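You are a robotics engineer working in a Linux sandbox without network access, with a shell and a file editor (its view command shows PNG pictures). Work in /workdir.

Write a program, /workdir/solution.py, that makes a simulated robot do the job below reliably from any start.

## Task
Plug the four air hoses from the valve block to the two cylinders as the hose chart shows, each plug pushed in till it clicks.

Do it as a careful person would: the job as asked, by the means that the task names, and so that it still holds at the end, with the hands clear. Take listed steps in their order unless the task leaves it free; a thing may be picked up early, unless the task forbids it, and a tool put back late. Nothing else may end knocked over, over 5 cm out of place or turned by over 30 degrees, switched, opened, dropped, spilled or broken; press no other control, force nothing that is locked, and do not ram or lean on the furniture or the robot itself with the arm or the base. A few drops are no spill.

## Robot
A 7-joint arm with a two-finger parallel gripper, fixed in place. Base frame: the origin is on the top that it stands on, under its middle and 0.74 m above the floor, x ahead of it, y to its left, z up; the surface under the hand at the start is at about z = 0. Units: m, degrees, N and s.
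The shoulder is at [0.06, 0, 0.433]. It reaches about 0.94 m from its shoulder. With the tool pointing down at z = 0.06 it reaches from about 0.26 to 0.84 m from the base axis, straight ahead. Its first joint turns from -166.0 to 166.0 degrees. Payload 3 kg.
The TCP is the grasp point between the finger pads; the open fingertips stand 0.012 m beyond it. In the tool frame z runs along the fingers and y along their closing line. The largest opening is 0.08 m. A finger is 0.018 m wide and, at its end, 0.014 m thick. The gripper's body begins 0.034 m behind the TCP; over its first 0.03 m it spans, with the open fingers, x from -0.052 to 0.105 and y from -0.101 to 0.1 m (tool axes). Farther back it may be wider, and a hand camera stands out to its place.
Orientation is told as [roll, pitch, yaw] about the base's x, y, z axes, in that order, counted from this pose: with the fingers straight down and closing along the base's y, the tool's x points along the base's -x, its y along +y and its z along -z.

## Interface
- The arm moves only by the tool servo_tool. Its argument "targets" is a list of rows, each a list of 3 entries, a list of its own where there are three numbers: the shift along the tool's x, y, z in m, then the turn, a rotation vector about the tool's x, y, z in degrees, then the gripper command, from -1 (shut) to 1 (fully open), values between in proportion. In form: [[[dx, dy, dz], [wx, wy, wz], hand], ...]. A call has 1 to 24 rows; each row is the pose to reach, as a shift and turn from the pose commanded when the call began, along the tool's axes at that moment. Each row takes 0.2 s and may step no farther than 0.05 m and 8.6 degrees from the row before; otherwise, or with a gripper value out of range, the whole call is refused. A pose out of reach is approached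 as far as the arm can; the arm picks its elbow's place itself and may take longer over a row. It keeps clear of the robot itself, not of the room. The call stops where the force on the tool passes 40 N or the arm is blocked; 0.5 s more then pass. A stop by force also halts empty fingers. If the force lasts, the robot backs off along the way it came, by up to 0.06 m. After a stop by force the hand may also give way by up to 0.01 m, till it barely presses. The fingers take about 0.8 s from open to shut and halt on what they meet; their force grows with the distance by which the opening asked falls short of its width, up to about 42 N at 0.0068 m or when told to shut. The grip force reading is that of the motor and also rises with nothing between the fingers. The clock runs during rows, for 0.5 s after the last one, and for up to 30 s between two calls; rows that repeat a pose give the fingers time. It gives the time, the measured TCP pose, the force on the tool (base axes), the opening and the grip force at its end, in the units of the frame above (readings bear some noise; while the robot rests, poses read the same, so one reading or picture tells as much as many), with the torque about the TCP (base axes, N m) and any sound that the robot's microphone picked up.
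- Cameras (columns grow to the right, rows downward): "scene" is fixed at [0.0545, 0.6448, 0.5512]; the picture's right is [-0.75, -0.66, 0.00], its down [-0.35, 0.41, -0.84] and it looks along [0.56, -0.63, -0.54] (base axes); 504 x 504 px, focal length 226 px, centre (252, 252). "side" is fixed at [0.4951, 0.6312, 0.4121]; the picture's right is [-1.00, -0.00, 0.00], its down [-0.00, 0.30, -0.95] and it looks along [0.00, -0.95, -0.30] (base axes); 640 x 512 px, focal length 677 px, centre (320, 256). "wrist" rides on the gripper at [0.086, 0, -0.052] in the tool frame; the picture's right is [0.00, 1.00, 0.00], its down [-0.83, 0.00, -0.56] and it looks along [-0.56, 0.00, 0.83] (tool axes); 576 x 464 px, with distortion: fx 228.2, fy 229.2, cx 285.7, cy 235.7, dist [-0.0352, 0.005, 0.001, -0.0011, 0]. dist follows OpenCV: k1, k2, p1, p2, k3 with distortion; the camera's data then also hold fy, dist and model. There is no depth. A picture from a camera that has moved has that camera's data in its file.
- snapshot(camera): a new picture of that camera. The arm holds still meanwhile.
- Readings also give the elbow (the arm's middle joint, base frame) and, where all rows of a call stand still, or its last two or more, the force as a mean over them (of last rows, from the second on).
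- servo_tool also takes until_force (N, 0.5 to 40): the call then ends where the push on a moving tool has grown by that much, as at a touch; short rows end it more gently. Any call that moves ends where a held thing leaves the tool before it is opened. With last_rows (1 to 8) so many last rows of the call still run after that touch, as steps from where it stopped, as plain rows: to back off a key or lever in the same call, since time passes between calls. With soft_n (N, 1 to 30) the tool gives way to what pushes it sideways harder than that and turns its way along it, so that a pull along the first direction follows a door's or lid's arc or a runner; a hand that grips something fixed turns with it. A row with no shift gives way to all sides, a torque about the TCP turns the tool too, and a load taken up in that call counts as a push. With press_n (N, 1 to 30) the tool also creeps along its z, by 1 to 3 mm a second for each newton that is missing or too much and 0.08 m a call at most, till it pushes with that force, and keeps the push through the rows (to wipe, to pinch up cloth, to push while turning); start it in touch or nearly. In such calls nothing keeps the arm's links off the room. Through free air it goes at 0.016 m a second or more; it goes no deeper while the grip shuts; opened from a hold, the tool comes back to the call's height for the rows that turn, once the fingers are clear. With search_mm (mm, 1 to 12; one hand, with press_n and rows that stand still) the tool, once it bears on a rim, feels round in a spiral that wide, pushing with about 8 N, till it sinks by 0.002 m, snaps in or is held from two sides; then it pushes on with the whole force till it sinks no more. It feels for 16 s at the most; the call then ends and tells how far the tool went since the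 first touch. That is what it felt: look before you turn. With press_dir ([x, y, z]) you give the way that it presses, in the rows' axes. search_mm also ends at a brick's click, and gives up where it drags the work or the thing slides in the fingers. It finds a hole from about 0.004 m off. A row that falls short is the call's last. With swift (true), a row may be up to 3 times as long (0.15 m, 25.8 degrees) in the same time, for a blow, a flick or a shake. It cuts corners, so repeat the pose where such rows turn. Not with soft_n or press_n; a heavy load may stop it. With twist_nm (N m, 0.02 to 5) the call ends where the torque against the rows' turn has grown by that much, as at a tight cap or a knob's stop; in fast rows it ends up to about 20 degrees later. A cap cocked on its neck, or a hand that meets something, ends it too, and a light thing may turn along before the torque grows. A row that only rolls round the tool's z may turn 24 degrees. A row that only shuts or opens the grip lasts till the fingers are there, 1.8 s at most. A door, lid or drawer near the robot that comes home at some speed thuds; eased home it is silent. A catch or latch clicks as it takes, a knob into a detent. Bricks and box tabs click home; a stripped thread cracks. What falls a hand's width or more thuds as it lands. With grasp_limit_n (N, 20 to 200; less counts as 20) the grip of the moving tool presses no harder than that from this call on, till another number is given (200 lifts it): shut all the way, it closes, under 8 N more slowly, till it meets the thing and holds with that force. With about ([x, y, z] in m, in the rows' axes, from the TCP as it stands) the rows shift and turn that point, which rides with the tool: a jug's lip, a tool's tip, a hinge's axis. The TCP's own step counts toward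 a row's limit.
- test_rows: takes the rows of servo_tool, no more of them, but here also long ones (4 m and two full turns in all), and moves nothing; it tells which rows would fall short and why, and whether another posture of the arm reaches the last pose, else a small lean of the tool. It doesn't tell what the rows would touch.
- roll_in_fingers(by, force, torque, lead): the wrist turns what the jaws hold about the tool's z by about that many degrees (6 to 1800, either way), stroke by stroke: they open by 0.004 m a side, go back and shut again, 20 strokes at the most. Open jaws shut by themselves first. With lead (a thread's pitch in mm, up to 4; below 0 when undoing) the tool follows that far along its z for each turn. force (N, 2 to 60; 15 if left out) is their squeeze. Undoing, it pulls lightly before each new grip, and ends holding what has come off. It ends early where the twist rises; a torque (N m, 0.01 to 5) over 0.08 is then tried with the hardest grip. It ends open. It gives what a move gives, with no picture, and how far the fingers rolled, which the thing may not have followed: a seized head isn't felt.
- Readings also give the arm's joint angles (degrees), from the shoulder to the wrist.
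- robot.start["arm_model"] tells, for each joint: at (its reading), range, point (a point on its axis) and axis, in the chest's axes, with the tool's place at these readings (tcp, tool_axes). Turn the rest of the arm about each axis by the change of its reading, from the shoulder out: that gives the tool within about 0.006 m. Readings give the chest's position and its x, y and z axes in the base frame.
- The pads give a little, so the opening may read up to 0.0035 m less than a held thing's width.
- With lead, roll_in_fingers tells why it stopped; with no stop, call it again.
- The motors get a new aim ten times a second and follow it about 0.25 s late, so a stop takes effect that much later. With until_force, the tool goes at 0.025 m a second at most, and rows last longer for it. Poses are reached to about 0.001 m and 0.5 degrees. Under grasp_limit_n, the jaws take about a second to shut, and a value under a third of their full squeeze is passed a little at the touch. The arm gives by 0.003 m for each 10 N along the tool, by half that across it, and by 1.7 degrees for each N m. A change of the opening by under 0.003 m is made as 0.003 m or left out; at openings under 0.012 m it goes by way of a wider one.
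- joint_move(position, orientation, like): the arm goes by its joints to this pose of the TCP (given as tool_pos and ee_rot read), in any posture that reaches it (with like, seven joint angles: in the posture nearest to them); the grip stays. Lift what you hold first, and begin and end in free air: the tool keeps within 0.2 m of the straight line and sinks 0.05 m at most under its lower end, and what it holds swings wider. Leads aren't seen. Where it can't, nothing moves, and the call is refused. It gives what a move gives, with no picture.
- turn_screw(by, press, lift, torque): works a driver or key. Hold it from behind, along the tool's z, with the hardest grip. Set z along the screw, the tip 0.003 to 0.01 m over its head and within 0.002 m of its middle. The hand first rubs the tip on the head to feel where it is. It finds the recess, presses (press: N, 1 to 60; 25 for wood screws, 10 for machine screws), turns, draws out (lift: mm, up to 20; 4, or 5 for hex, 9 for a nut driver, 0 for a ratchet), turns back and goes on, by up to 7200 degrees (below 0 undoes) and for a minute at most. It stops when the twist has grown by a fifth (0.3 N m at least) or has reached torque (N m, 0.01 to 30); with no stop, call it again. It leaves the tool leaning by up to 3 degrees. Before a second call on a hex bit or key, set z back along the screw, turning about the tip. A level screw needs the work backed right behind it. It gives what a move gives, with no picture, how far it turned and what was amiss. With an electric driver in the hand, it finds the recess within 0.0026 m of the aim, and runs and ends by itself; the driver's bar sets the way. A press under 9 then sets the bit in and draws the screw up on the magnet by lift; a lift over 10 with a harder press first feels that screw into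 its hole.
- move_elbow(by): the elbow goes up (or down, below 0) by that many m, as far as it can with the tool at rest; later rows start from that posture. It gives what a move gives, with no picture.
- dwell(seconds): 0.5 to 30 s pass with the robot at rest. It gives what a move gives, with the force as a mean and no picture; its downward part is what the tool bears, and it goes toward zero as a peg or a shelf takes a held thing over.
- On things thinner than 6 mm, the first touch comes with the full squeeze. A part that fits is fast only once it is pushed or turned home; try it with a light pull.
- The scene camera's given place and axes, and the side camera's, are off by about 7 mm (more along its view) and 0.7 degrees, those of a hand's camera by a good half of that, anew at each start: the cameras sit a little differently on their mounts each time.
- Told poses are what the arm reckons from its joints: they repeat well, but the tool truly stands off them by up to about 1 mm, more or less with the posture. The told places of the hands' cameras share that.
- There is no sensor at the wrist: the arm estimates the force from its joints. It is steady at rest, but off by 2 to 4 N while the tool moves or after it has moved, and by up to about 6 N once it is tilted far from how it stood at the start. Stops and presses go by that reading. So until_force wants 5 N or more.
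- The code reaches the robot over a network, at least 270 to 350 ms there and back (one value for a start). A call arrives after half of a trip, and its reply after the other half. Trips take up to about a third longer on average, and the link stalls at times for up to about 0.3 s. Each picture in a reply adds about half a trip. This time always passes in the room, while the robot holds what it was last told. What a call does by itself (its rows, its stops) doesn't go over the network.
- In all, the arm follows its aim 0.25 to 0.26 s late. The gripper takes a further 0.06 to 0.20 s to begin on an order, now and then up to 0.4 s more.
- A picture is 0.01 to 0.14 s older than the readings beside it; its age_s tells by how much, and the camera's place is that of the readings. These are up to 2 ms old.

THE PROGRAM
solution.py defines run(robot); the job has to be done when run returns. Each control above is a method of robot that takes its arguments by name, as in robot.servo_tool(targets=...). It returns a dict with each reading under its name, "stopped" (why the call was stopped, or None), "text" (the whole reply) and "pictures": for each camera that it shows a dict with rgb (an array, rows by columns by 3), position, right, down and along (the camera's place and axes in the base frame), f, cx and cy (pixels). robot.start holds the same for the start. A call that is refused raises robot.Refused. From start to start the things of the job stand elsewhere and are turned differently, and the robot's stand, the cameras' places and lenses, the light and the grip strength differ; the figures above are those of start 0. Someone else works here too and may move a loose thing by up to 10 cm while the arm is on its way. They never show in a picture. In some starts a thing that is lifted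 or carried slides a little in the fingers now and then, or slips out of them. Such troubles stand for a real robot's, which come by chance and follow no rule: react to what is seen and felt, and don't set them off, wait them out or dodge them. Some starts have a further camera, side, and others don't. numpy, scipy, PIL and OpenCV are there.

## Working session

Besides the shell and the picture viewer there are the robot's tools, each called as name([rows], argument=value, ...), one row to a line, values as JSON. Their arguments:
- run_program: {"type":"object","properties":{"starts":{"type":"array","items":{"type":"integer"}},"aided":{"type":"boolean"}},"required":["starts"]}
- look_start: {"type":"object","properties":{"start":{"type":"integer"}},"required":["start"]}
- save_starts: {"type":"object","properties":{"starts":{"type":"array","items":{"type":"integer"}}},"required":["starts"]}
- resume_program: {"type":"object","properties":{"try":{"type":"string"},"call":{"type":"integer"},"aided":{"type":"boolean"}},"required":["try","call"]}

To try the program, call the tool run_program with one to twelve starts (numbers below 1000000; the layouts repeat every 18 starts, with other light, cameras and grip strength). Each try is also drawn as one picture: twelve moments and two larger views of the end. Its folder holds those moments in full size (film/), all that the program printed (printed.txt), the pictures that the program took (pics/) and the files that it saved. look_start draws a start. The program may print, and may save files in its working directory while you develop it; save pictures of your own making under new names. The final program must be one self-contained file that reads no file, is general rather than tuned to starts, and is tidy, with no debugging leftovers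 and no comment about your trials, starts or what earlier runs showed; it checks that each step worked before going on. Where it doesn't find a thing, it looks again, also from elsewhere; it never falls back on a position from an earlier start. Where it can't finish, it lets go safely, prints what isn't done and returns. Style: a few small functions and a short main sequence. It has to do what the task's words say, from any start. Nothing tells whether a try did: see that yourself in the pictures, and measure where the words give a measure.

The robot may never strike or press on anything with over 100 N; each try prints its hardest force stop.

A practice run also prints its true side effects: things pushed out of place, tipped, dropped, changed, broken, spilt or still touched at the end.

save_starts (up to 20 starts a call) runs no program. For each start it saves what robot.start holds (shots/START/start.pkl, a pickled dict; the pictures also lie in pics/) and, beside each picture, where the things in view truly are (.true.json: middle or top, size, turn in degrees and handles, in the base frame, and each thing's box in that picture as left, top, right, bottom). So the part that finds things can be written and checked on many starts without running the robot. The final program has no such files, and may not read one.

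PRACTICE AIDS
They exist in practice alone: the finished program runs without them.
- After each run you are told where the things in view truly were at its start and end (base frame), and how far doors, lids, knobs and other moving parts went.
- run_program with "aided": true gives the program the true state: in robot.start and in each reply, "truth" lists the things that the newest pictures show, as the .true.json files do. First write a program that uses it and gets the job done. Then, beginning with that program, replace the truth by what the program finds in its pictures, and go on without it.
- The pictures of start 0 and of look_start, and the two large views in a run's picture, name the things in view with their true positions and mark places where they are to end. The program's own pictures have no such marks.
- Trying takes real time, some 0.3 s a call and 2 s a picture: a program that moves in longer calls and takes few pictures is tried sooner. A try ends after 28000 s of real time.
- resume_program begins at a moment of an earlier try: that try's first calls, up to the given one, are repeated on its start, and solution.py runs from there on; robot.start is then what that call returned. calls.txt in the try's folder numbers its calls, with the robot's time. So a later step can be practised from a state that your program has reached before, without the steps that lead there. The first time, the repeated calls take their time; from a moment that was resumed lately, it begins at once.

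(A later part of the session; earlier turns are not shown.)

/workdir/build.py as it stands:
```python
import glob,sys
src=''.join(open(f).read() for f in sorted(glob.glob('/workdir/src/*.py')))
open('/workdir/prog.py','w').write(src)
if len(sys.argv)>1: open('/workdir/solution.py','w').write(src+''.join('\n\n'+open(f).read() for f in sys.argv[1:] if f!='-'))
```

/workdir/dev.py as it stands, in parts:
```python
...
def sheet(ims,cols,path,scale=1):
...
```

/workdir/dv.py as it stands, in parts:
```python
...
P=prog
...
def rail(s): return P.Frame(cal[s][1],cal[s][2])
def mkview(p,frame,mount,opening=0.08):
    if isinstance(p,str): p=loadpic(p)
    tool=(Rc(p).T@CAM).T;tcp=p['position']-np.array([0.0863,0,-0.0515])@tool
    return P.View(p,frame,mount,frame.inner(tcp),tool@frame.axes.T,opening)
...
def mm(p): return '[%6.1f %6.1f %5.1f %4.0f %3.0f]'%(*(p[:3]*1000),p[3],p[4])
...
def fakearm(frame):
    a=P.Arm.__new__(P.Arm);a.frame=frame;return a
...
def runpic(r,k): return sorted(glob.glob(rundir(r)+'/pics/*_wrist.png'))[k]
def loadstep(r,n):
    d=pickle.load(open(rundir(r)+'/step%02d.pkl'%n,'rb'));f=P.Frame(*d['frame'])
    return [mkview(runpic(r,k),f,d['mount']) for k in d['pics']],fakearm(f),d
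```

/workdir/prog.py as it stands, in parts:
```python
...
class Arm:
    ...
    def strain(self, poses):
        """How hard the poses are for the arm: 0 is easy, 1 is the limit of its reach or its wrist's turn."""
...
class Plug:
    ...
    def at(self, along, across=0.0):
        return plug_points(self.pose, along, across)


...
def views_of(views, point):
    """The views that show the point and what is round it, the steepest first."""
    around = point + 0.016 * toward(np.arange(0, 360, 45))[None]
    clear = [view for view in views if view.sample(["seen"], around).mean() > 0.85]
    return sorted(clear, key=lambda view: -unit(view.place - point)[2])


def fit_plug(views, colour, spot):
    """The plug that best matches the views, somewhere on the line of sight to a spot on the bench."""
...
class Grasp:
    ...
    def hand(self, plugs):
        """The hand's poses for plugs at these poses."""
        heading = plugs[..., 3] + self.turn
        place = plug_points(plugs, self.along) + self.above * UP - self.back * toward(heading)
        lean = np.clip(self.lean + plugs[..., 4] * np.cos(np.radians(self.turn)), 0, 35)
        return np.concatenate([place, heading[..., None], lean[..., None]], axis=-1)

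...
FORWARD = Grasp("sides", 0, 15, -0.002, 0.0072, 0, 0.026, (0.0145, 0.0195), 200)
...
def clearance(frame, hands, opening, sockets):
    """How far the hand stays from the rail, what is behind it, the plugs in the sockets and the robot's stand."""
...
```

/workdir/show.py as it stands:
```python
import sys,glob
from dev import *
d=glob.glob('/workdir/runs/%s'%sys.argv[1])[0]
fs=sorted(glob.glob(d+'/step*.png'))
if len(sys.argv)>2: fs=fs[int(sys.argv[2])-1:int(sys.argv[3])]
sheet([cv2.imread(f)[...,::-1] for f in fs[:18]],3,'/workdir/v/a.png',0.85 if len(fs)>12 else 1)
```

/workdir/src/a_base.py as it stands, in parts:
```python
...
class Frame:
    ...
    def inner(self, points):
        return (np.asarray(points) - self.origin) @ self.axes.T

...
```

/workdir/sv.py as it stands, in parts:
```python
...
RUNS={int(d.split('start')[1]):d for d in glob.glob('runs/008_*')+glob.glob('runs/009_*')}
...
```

View /workdir/start0/pics/000_scene.png

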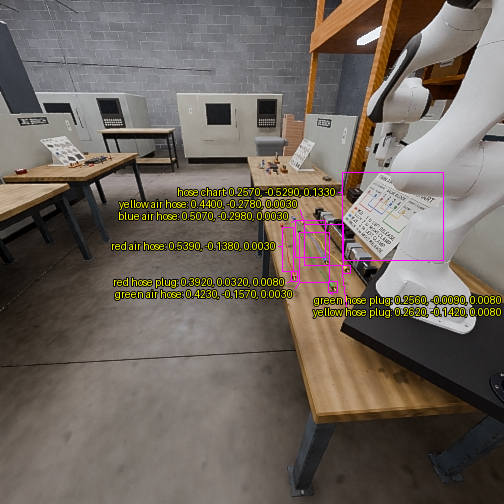

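```bash
cd /workdir && python3 show.py 012_start8 1 18 && grep -A28 '^#! 10 ' runs/012_start8/log.txt | cut -c1-220
```

```text
#! 10 t372 call 214 rH rS yH yH bR bR gH gH | r2 sides 0 [ 169.9  149.3   8.0   89   0] -> [ 225.0  100.0   8.0   90   0]
  t377 [ 133.9   75.7 115.2   89  15] e [-0.6 -0.5  0.3] F [0. 0. 2.] w80.0 q [23, 41, -46, 130, 51, 48, -18] s0.0   
  pic 63 call 216
  t379 [ 203.9   74.8 115.2   89  15] e [0.7 0.4 0.6] F [1. 1. 0.] w80.0 q [26, 42, -44, 125, 50, 50, -10] s0.0   
  pic 64 call 218
## close [ 169.9  151.3   8.1   90   0] err al -0.7 ac 0.9 z 0.1 h 3 p 0
  t381 [ 169.9  149.3  95.3   90  15] e [-0.9  0.4  0.3] F [1. 1. 0.] w26.0 q [30, 38, -42, 139, 57, 41, -17] s0.0   
  t383 [ 169.9  149.3  35.3   90  15] e [-0.5  0.3 -0.1] F [ 1. -0.  1.] w26.0 q [23, 47, -34, 134, 65, 38, -22] s0.0   
  t385 [ 169.9  149.3  15.3   90  15] e [-0.3 -0.4  4.1] F [-0.  0.  4.] w26.1 q [22, 50, -32, 132, 68, 38, -23] s0.0 {'until_force': 10} stopped in row 4: the force on the tool changed by as much a 
#!     STOP [ 169.9  149.3  15.3   90  15] [170. 149.  19.] in row 4: the force on the tool changed by as much a
  t386 [ 169.5  148.8  19.4   90  15] e [ 0.1 -0.1  0. ] F [-0.  0.  4.] w26.1 q [22, 50, -32, 132, 68, 38, -23] s0.0   
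  t388 [ 169.5  148.8  79.4   90  15] e [0.4 0.8 0. ] F [ 0.  1. -0.] w26.0 q [28, 40, -39, 138, 59, 40, -18] s0.0   
#!     take failed
  t392 [ 190.0  200.0 250.0  180  18] e [ 1.   0.9 -1. ] F [ 2. -1. -1.] w80.0 q [63, -15, -73, 153, -39, 51, -23] s0.1   
  pic 65 call 225
  t394 [ 240.0   30.0 250.0  180  18] e [ 1.5  1.6 -0.7] F [ 2. -1.  2.] w80.0 q [114, -32, -124, 119, -47, 64, -27] s0.0   
  pic 66 call 227
  t397 [ 190.0 -140.0 250.0  180  18] e [ 2.1  1.  -0.1] F [1. 0. 1.] w80.0 q [121, -49, -133, 87, -53, 74, -42] s0.0   
  pic 67 call 229
#! 11 t397 call 229 rH rS yH yH bR bR gH gH | b1 sides 0 [ 231.1 -201.3   7.9  268   0] -> IN
  t403 [ 268.5 -128.4 115.1  268  15] e [ 1.6  1.  -0.6] F [ 1. -1.  0.] w80.0 q [118, -64, -132, 94, -79, 44, -109] s0.0   
  pic 68 call 231
  t405 [ 198.5 -126.1 115.1  268  15] e [1.5 0.8 0. ] F [1. 0. 1.] w80.0 q [110, -61, -133, 101, -80, 40, -112] s0.0   
  pic 69 call 233
## close [ 231.5 -203.4   8.0  270   0] err al 0.8 ac 0.5 z 0.0 h 0 p 0
  t407 [ 231.5 -201.4  95.2  270  15] e [ 1.5  1.  -0.7] F [ 2.  1. -0.] w26.0 q [120, -74, -132, 78, -75, 46, -124] s0.0   
  t408 [ 231.5 -201.4  35.2  270  15] e [2.5 0.6 0.3] F [ 2. -1. -0.] w26.0 q [122, -81, -135, 72, -78, 43, -124] s0.0   
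  t410 [ 231.5 -201.4  15.2  270  15] e [-0.7  0.8 -0.1] F [ 1.  1. -1.] w26.0 q [123, -83, -136, 69, -79, 42, -124] s0.0 {'until_force': 10}  
  t412 [ 231.5 -201.4  15.2  270  15] e [-0.8  0.7  0.1] F [ 1.  1. -1.] w17.4 q [123, -83, -136, 69, -79, 42, -124] s0.0 {'grasp_limit_n': 200}  
```

View /workdir/v/a.png

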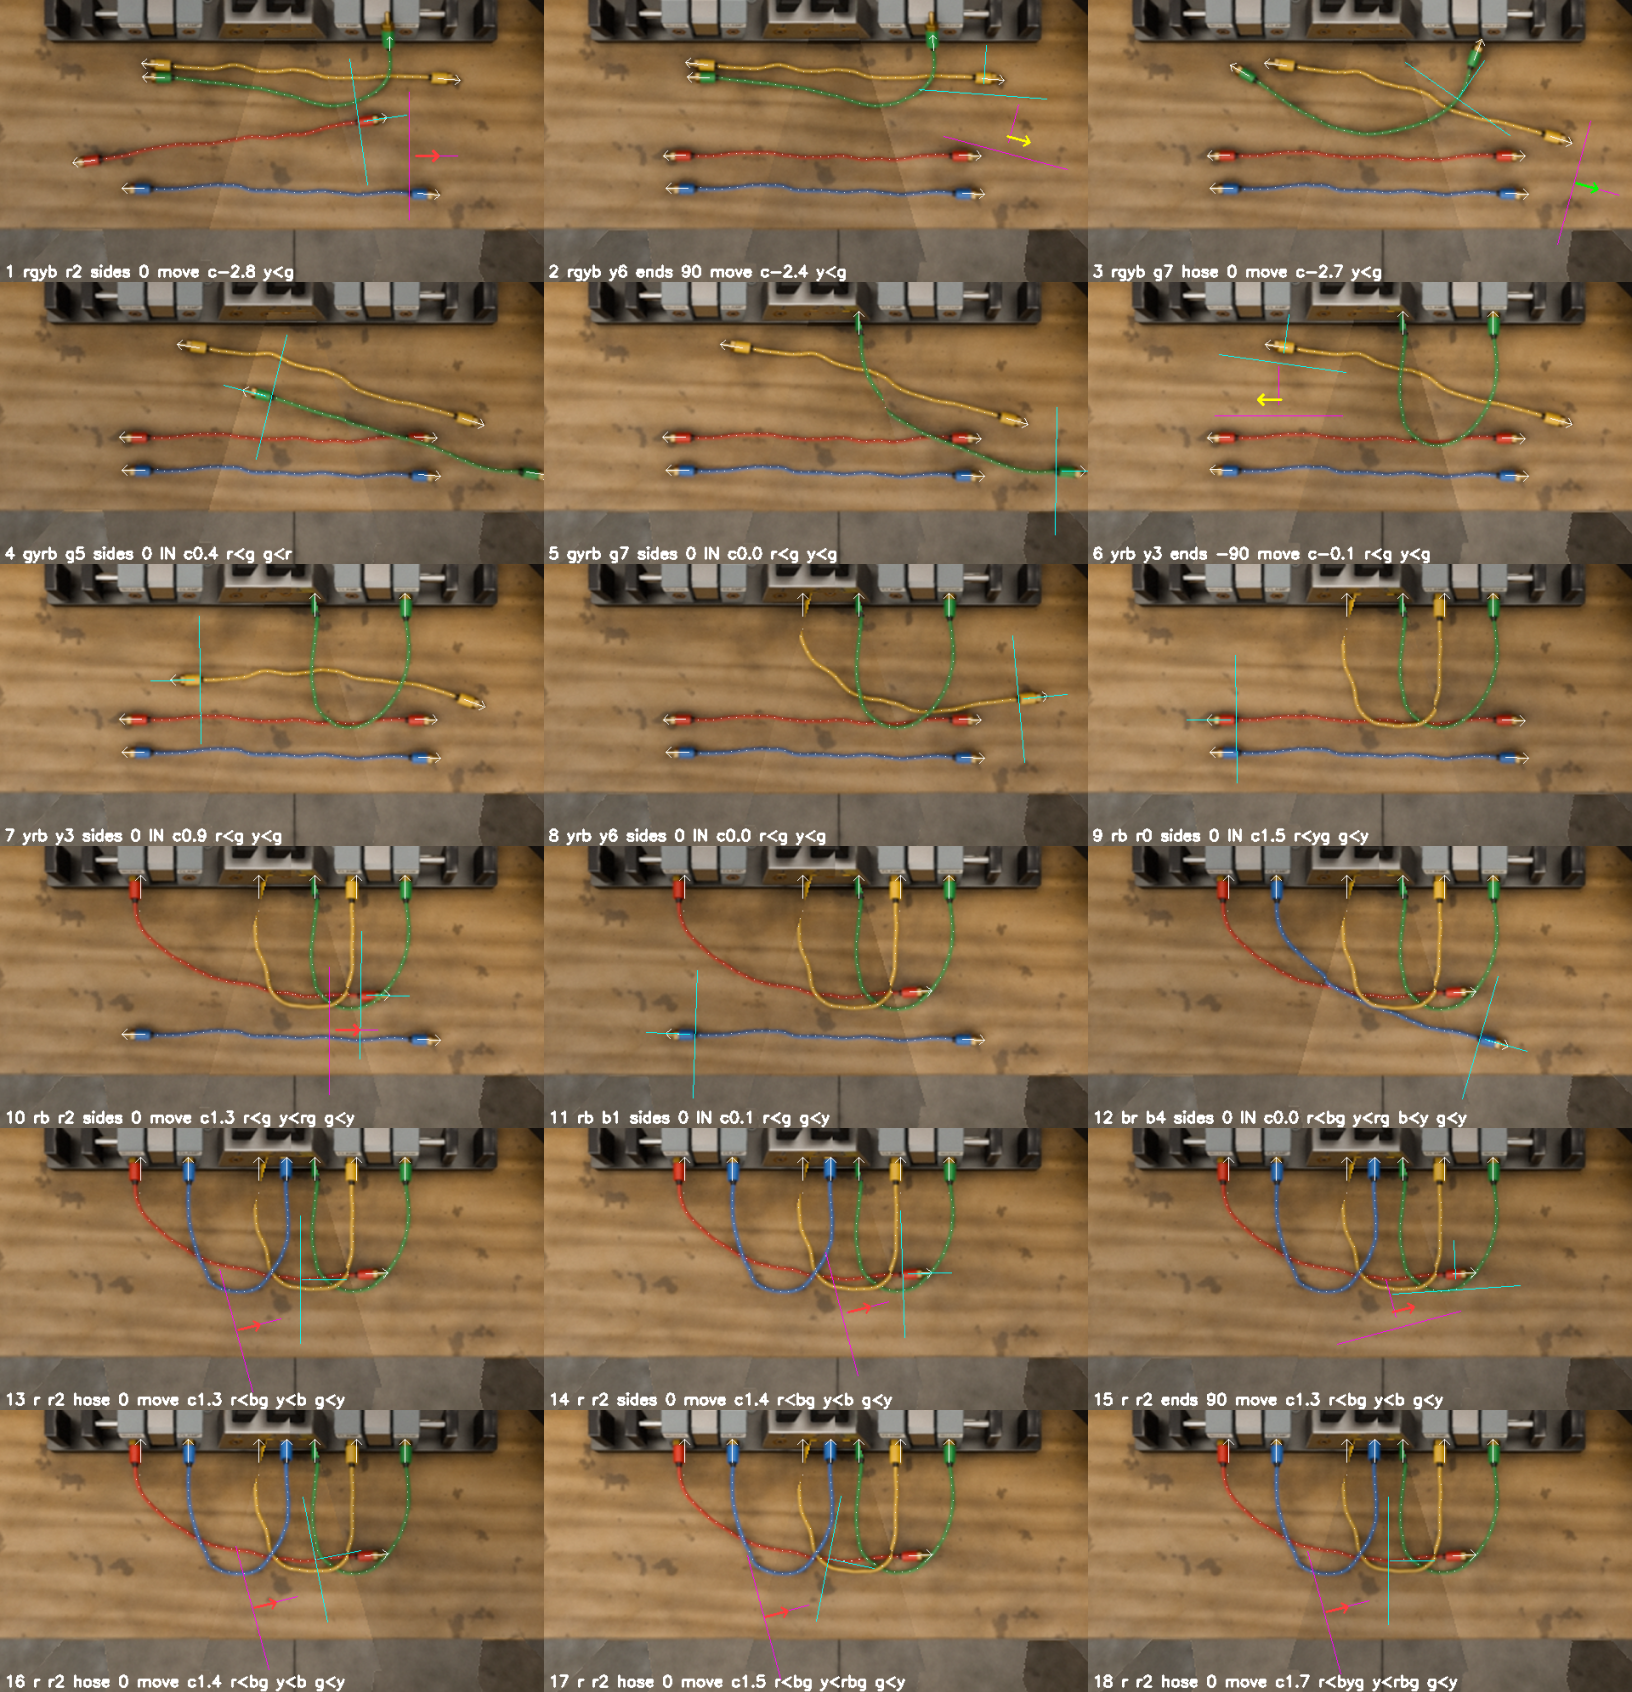

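```bash
cd /workdir && cat t9.py sv.py dev.py && python3 build.py && time python3 t9.py 2>&1 | tail -40
```

```text
from dv import *
import time,collections
ims=[]
for s in sorted(RUNS):
    V=views(s,(2,8,9));t=time.time();sc=P.Scene(V,WIRING,set());t1=time.time()
    pl=P.Planner(fakearm(rail(s)),sc,[]);st=pl.next_step()
    order=min(P.permutations(sc.hoses),key=pl.work)
    print(s,'%.1f %.1f'%(t1-t,time.time()-t1),' '.join(p.colour[0]+'%.1f'%pl.trouble_now(p,()) for p in sc.plugs),''.join(c[0] for c in order))
    ims.append(draw(V,sc,st,str(s)+' '+''.join(c[0] for c in order)))
sheet(ims[:9],3,'v/a.png');sheet(ims[9:],3,'v/b.png')
from dev import *
import prog, re
RUNS={int(d.split('start')[1]):d for d in glob.glob('runs/008_*')+glob.glob('runs/009_*')}
def pics(s): return [loadpic(f) for f in sorted(glob.glob(RUNS[s]+'/pics/*wrist.png'))]
def truth(s):
    T={}
    for f in glob.glob(f'shots/{s}/pics/*.true.json'):
        j=json.load(open(f))
        for t in (j if isinstance(j,list) else j.get('things',j)): T[(t['name'],tuple(t.get('centre',t.get('top',()))))]=t
    return list(T.values())
import pickle, json, numpy as np, cv2, glob, os
def load(i): return pickle.load(open(f'/workdir/shots/{i}/start.pkl','rb'))
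def loadpic(path):
    p=json.load(open(path[:-4]+'.json'))
    for k in ('position','right','down','along'): p[k]=np.array(p[k])
    p['rgb']=cv2.imread(path)[:,:,::-1].copy()
    return p
def KD(p):
    return np.array([[p['f'],0,p['cx']],[0,p.get('fy',p['f']),p['cy']],[0,0,1.]]), np.array(p.get('dist',[0,0,0,0,0]),float)
def Rc(p): return np.array([p['right'],p['down'],p['along']],float)
def rays(p,uv):
    K,D=KD(p)
    n=cv2.undistortPoints(np.array(uv,float).reshape(-1,1,2),K,D).reshape(-1,2)
    d=np.c_[n,np.ones(len(n))]@Rc(p)
    return d/np.linalg.norm(d,axis=1)[:,None]
def onz(p,uv,z=0):
    d=rays(p,uv); t=(z-p['position'][2])/d[:,2]
    return p['position']+d*t[:,None]
def proj(p,X):
    K,D=KD(p)
    c=(np.array(X,float).reshape(-1,3)-p['position'])@Rc(p).T
    return cv2.projectPoints(c,np.zeros(3),np.zeros(3),K,D)[0].reshape(-1,2)
def tri(ps,uvs):
    A=np.zeros((3,3));b=np.zeros(3)
    for p,uv in zip(ps,uvs):
        d=rays(p,[uv])[0];M=np.eye(3)-np.outer(d,d);A+=M;b+=M@p['position']
    return np.linalg.solve(A,b)
def sheet(ims,cols,path,scale=1):
    ims=[cv2.resize(np.ascontiguousarray(i),None,fx=scale,fy=scale,interpolation=cv2.INTER_CUBIC if scale>1 else cv2.INTER_AREA) for i in ims]
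    h=max(i.shape[0] for i in ims);w=max(i.shape[1] for i in ims)
    rows=(len(ims)+cols-1)//cols
    o=np.zeros((rows*h,cols*w,3),np.uint8)
    for k,i in enumerate(ims):
        if i.ndim==2: i=np.dstack([i]*3)
        o[k//cols*h:k//cols*h+i.shape[0],k%cols*w:k%cols*w+i.shape[1]]=i
    cv2.imwrite(path,o[:,:,::-1])
CAM=np.array([[0,1,0],[-0.8267,0,-0.5626],[-0.5626,0,0.8267]])
def view(p,opening=0.08,mount=np.zeros(6)):
    import prog
    if isinstance(p,str): p=loadpic(p)
    tool=Rc(p).T@CAM;tcp=p['position']-tool@[0.0863,0,-0.0515]
    return prog.View(p,tcp,tool,opening,mount)
def drawrail(v,r,im):
    for name,w,m in __import__('prog').rail_marks():
        for x,y in v.project(r.to_base(*np.array(m).T)): cv2.circle(im,(int(round(x)),int(round(y))),1,{'steel':(0,255,255),'black':(255,0,255),'wood':(255,255,255)}[name],-1)
1 1.9 1.0 r0.1 r1.5 y0.0 y0.0 b0.0 b0.0 g2.0 g3.0 gybr
2 1.8 1.4 r1.7 r0.0 y3.0 y1.5 b3.0 b1.5 g1.5 g1.5 gyrb
3 1.7 1.1 r1.2 r0.0 y0.0 y1.5 b0.3 b0.0 g1.5 g3.0 gyrb
4 1.8 0.7 r1.8 r0.0 y0.1 y1.5 b0.4 b2.4 g0.0 g1.5 yrbg
5 1.9 1.4 r1.5 r3.0 y0.1 y0.0 b0.0 b3.0 g3.0 g1.6 gryb
6 1.8 0.7 r0.0 r0.0 y1.5 y3.0 b0.0 b0.0 g0.0 g1.5 bygr
7 1.8 1.2 r1.5 r3.0 y1.5 y3.0 b0.0 b0.0 g3.0 g0.0 gybr
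8 2.0 1.5 r3.0 r0.0 y1.5 y1.5 b0.0 b0.0 g1.5 g3.0 rgyb
9 1.8 1.2 r0.0 r3.0 y1.7 y1.5 b0.0 b0.0 g1.6 g0.0 gyrb
10 1.9 0.7 r0.0 r0.0 y1.5 y1.5 b0.0 b0.0 g0.4 g1.5 gyrb
11 1.9 1.5 r3.0 r1.5 y3.0 y1.6 b0.0 b0.0 g3.0 g1.5 ybrg
12 1.9 0.7 r3.0 r1.5 y1.5 y1.5 b0.0 b0.3 g0.0 g1.5 bryg
13 1.8 0.9 r0.0 r0.0 y1.6 y1.5 b0.0 b3.0 g3.0 g1.5 bgyr
14 1.8 0.9 r2.0 r0.0 y1.5 y0.0 b0.0 b0.0 g1.8 g1.5 rgyb
15 1.7 1.2 r3.0 r0.0 y0.3 y1.5 b0.0 b0.0 g1.5 g0.0 ygrb
16 1.8 1.9 r3.0 r1.5 y3.0 y1.2 b0.0 b1.2 g3.0 g1.6 ygrb
17 1.8 0.9 r1.5 r0.0 y3.0 y1.5 b0.0 b0.0 g3.0 g0.0 gyrb
19 1.8 0.9 r0.1 r1.5 y0.0 y0.0 b0.0 b0.0 g2.0 g1.8 gybr
real	0m58.059s
user	0m56.058s
sys	0m0.571s
```

View /workdir/v/a.png

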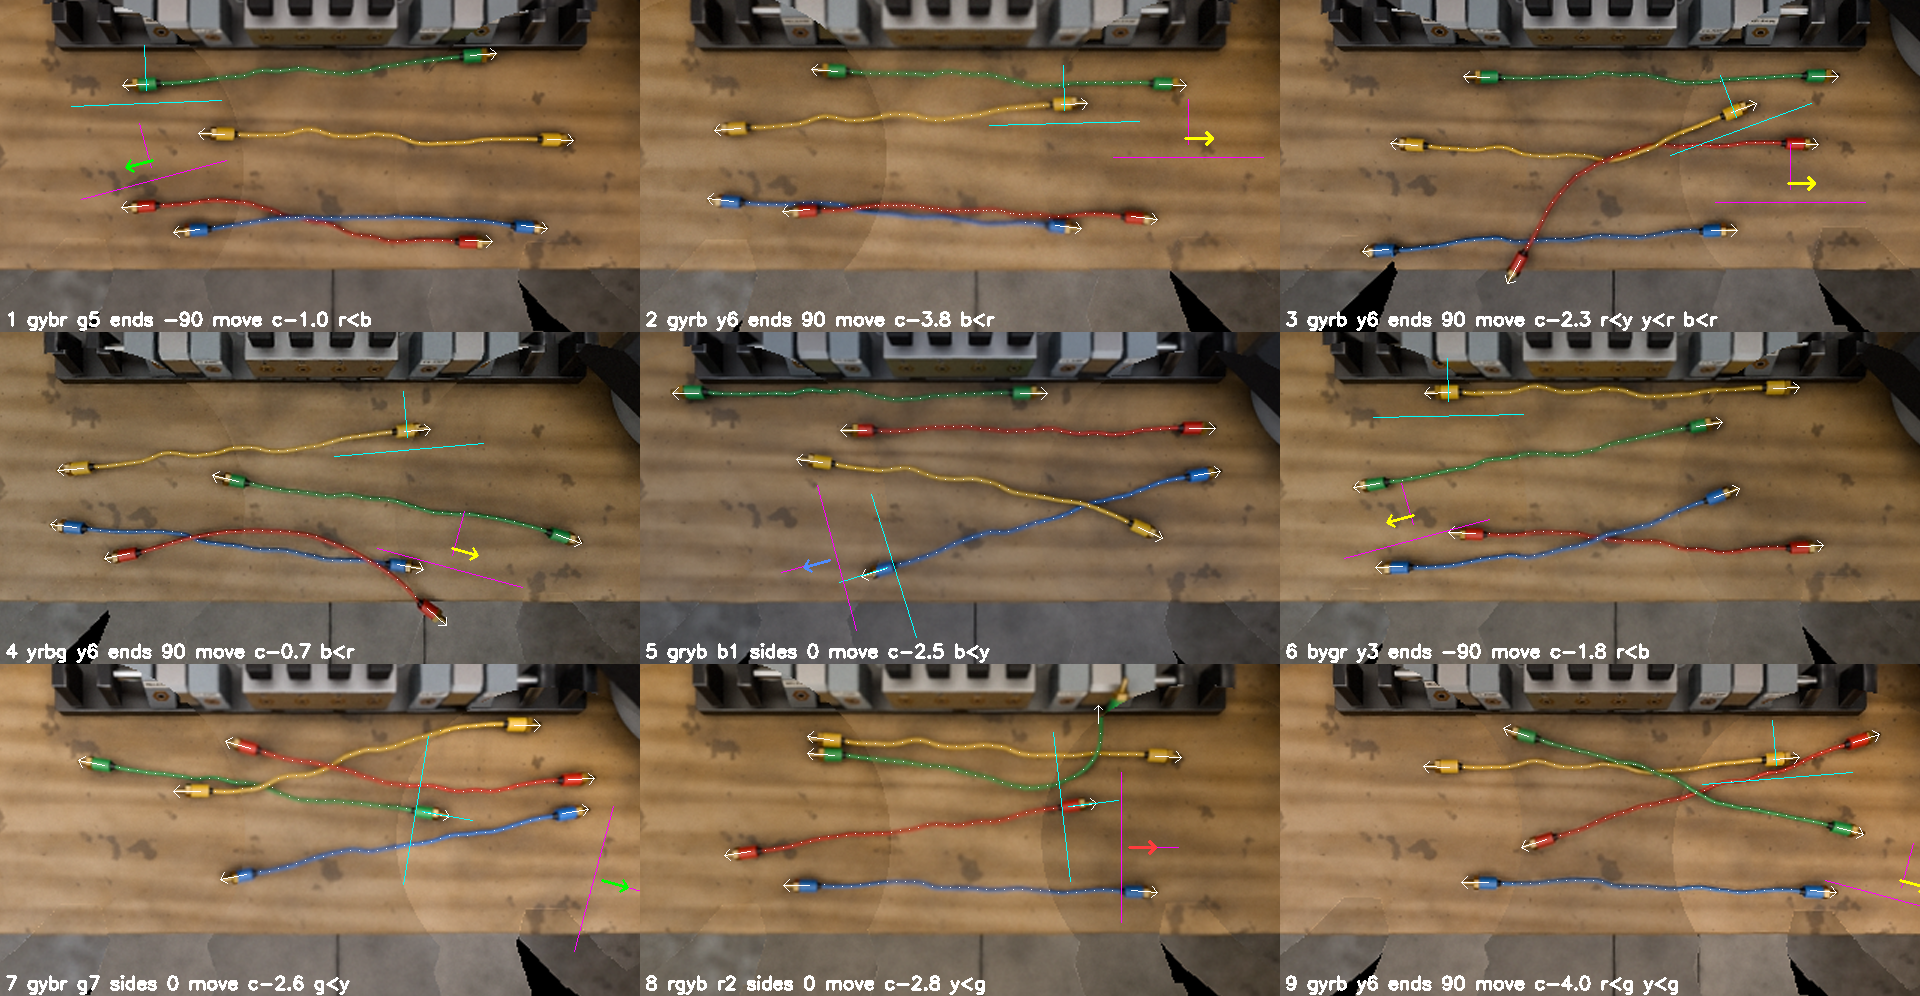

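View /workdir/v/b.png

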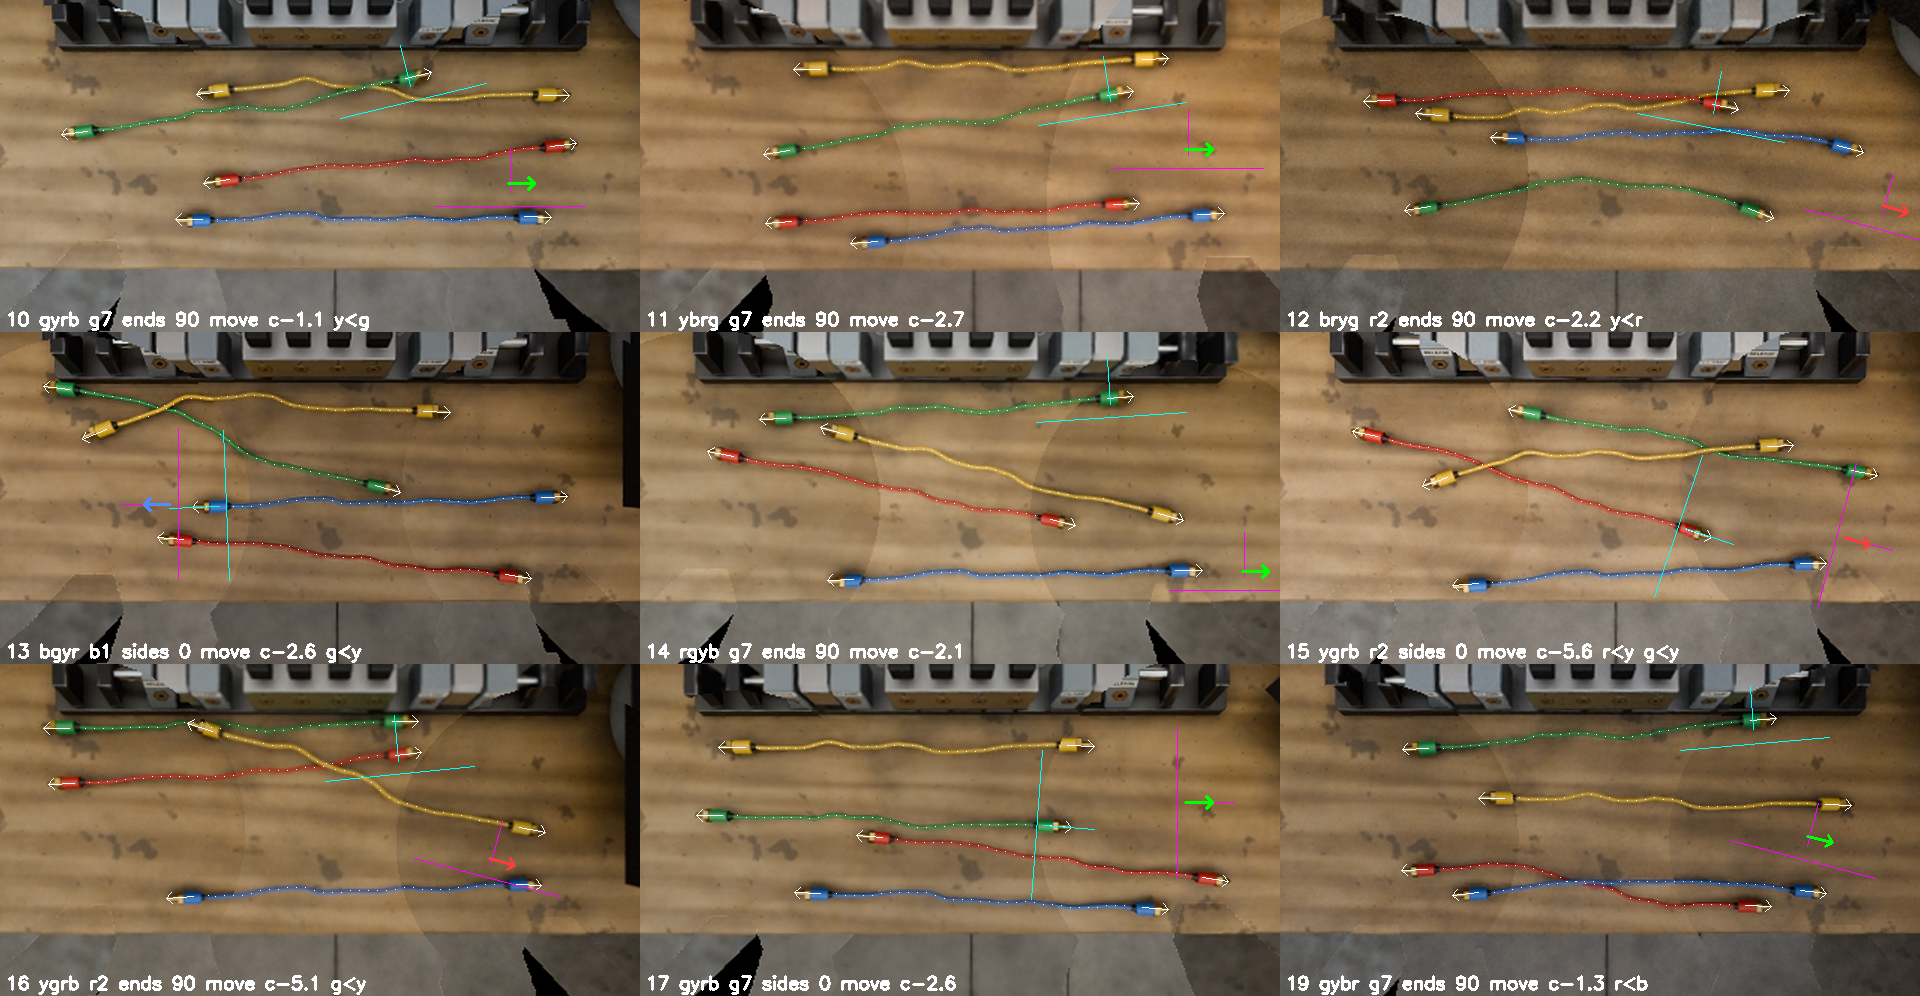

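```bash
cd /workdir && cat > t15.py <<'E'
from dv import *
for s in sorted(RUNS):
    f=rail(s);a=fakearm(f);o=f.inner(np.zeros(3));out=[]
    for x in (0.12,0.2,0.26):
        ys=np.arange(-0.5,0.5,0.005);poses=np.array([(x,y,0.008,270,0) for y in ys]);st=a.strain(P.FORWARD.hand(poses));out.append(ys[st<0.8].min())
    for x in (0.12,0.2,0.26):
        poses=np.array([(x,y,0.008,90,0) for y in ys]);h=P.FORWARD.hand(poses);ok=(a.strain(h)<0.8)&(P.clearance(f,h,0.026,[])>0.005);out.append(ys[ok&(ys>0)].max())
    print(s,np.round(o[:2],2),round(f.facing),np.round(out,2))
E
python3 t15.py
```

```text
1 [-0.05  0.55] 45 [-0.27 -0.26 -0.24  0.37  0.45  0.5 ]
2 [-0.05  0.55] 45 [-0.27 -0.26 -0.24  0.37  0.45  0.5 ]
3 [-0.05  0.5 ] 45 [-0.32 -0.31 -0.29  0.32  0.4   0.47]
4 [-0.   0.5] 45 [-0.33 -0.32 -0.3   0.27  0.35  0.41]
5 [-0.   0.5] 45 [-0.33 -0.32 -0.3   0.27  0.35  0.41]
6 [-0.   0.5] 45 [-0.33 -0.32 -0.3   0.27  0.35  0.41]
7 [-0.05  0.5 ] 45 [-0.32 -0.31 -0.29  0.32  0.4   0.46]
8 [-0.05  0.55] 45 [-0.27 -0.26 -0.24  0.37  0.45  0.5 ]
9 [-0.05  0.55] 45 [-0.27 -0.26 -0.24  0.37  0.45  0.5 ]
10 [-0.1  0.5] 45 [-0.31 -0.29 -0.27  0.37  0.45  0.5 ]
11 [-0.1  0.6] 45 [-0.21 -0.19 -0.17  0.47  0.5   0.5 ]
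12 [-0.05  0.5 ] 45 [-0.32 -0.31 -0.29  0.32  0.4   0.46]
13 [-0.05  0.5 ] 90 [-0.33 -0.31 -0.29  0.25  0.32  0.32]
14 [-0.15  0.5 ] 45 [-0.3  -0.27 -0.24  0.42  0.5   0.5 ]
15 [-0.05  0.55] 45 [-0.27 -0.26 -0.24  0.37  0.45  0.5 ]
16 [-0.   0.5] 90 [-0.34 -0.33 -0.31  0.25  0.25  0.32]
17 [-0.    0.55] 45 [-0.28 -0.27 -0.25  0.32  0.4   0.46]
19 [-0.05  0.55] 45 [-0.27 -0.26 -0.24  0.37  0.45  0.5 ]
```

```bash
cd /workdir && cat t14.py && grep -A8 '^#! 18 ' runs/012_start11/log.txt | cut -c1-200 && cat > t16.py <<'E'
from dv import *
import re
V,arm,d=loadstep('012_start11',18)
k=d['pics'][-1]
ims=[cv2.imread(runpic('012_start11',j))[...,::-1] for j in (d['pics'][0],k,k+1,k+2)]
sheet(ims,2,'v/a.png')
C=[mkview(runpic('012_start11',j),arm.frame,d['mount']) for j in (k+1,k+2)]
for vs in (V,C,V+C):
    p=P.fit_plug(vs,'red',np.array([0.045,0.267,0.008]));print(mm(p.pose),p.match,len(P.views_of(vs,p.at(0))))
E
python3 t16.py
```

```text
from dv import *
import re
D=[]
for d in glob.glob('runs/01[12]_*'):
    st=pickle.load(open(d+'/step01.pkl','rb'));f=P.Frame(*st['frame']);on=False
    for l in open(d+'/log.txt'):
        on|=l.startswith('## sockets')
        m=re.match(r'  t(\d+) \[(.*?)\] e \[(.*?)\] .* q \[(.*?)\]',l)
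        if m and on:
            p=np.array([float(a) for a in m[2].split()]);p[:3]/=1000;q=[int(a) for a in m[4].split(',')]
            if abs(q[2])<35 and np.abs([float(a) for a in m[3].split()]).max()<3: D.append((*p,*f.inner([0.06,0,0.433]),f.facing,*q))
D=np.array(D);q=D[:,9:];print(len(D))
true=np.sqrt(0.261+0.2566*np.cos(np.radians(q[:,3]-26.8)))
def model(k):
    poses=D[:,:5];z=P.hand_axes(np.c_[poses,0*poses[:,0]])[...,2,:];flange=poses[:,:3]-0.207*z-D[:,5:8]
    radial=P.unit(flange*[1,1,0]);offset=P.unit(P.square_to(z,radial))
    for _ in range(3):
        wrist=flange-0.088*offset;reach=P.length(wrist)
        bend=np.arccos(np.clip((reach**2+0.0476)/(0.7856*reach),-1,1))
        fore=P.toward(P.heading_of(wrist),np.degrees(np.arcsin(wrist[:,2]/reach)-bend)-12)
        a=P.square_to(z,fore);s=np.sum(a*radial,-1,keepdims=True)
        if k is not None: offset=P.unit(a*np.tanh(s/k[1])+k[0]*P.square_to(z,radial))
    roll=P.nearest_turn(P.heading_of(offset),-D[:,8])-poses[:,3]+225
    upper=75.4-np.degrees(np.arcsin(wrist[:,2]/reach)+np.arccos(np.clip((reach**2-0.0476)/(0.6532*reach),-1,1)))
    return reach,roll,upper
for k in (None,(0.05,0.01),(0.1,0.1),(0.2,0.1),(0.3,0.2)):
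    r,roll,up=model(k);e=r-true;er=roll-q[:,6];
    print(k,'reach err',np.round(np.percentile(e,[1,10,50,90,99]),3),'far',np.round(np.percentile(e[true>0.65],[1,50,99]),3),'roll',np.round(np.percentile(er,[1,10,50,90,99])),'q2',np.round(np.percentile(up-q[:,1],[1,10,50,90,99])))
print(q.min(0),q.max(0))
r,roll,up=model(None)
for i in np.argsort(q[:,6])[:60:6]: print(mm(D[i,:5]),q[i].astype(int),round(roll[i]))
#! 18 t645 call 375 rm rH yH yH bR bR gH gH | r0 ends 90 [  45.9  267.0   8.0  113   0] -> [ 135.0  300.0   8.0  225   0]
  t650 [  69.6  281.0 122.3  203  30] e [ 0.5  2.9 -1. ] F [-0.  0.  1.] w80.0 q [-56, 20, 39, 158, -80, 43, -9] s0.4   
  pic 103 call 377
  t652 [ 133.9  308.6 122.3  203  30] e [ 0.6  3.1 -0.7] F [-0.  1. -0.] w80.0 q [-48, 24, 44, 154, -72, 48, -6] s0.2   
  pic 104 call 379
#!     close: none
  t655 [ 190.0  200.0 250.0  180  18] e [ 0.2  1.3 -0.9] F [-1.  1.  0.] w80.0 q [-65, 9, 58, 141, -28, 50, -30] s0.0   
  pic 105 call 381
  t657 [ 240.0   30.0 250.0  180  18] e [-0.7  1.5 -3.3] F [-1.  2.  0.] w80.0 q [-51, 38, 45, 104, -44, 68, -31] s0.0   
[  48.3  268.9   8.0  328   0] 0.6596586633458112 2
[  38.5  270.8  24.4  126   0] 0.6479943907138659 2
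[  46.9  267.8   8.1  114  -0] 0.5283004255367753 4
```

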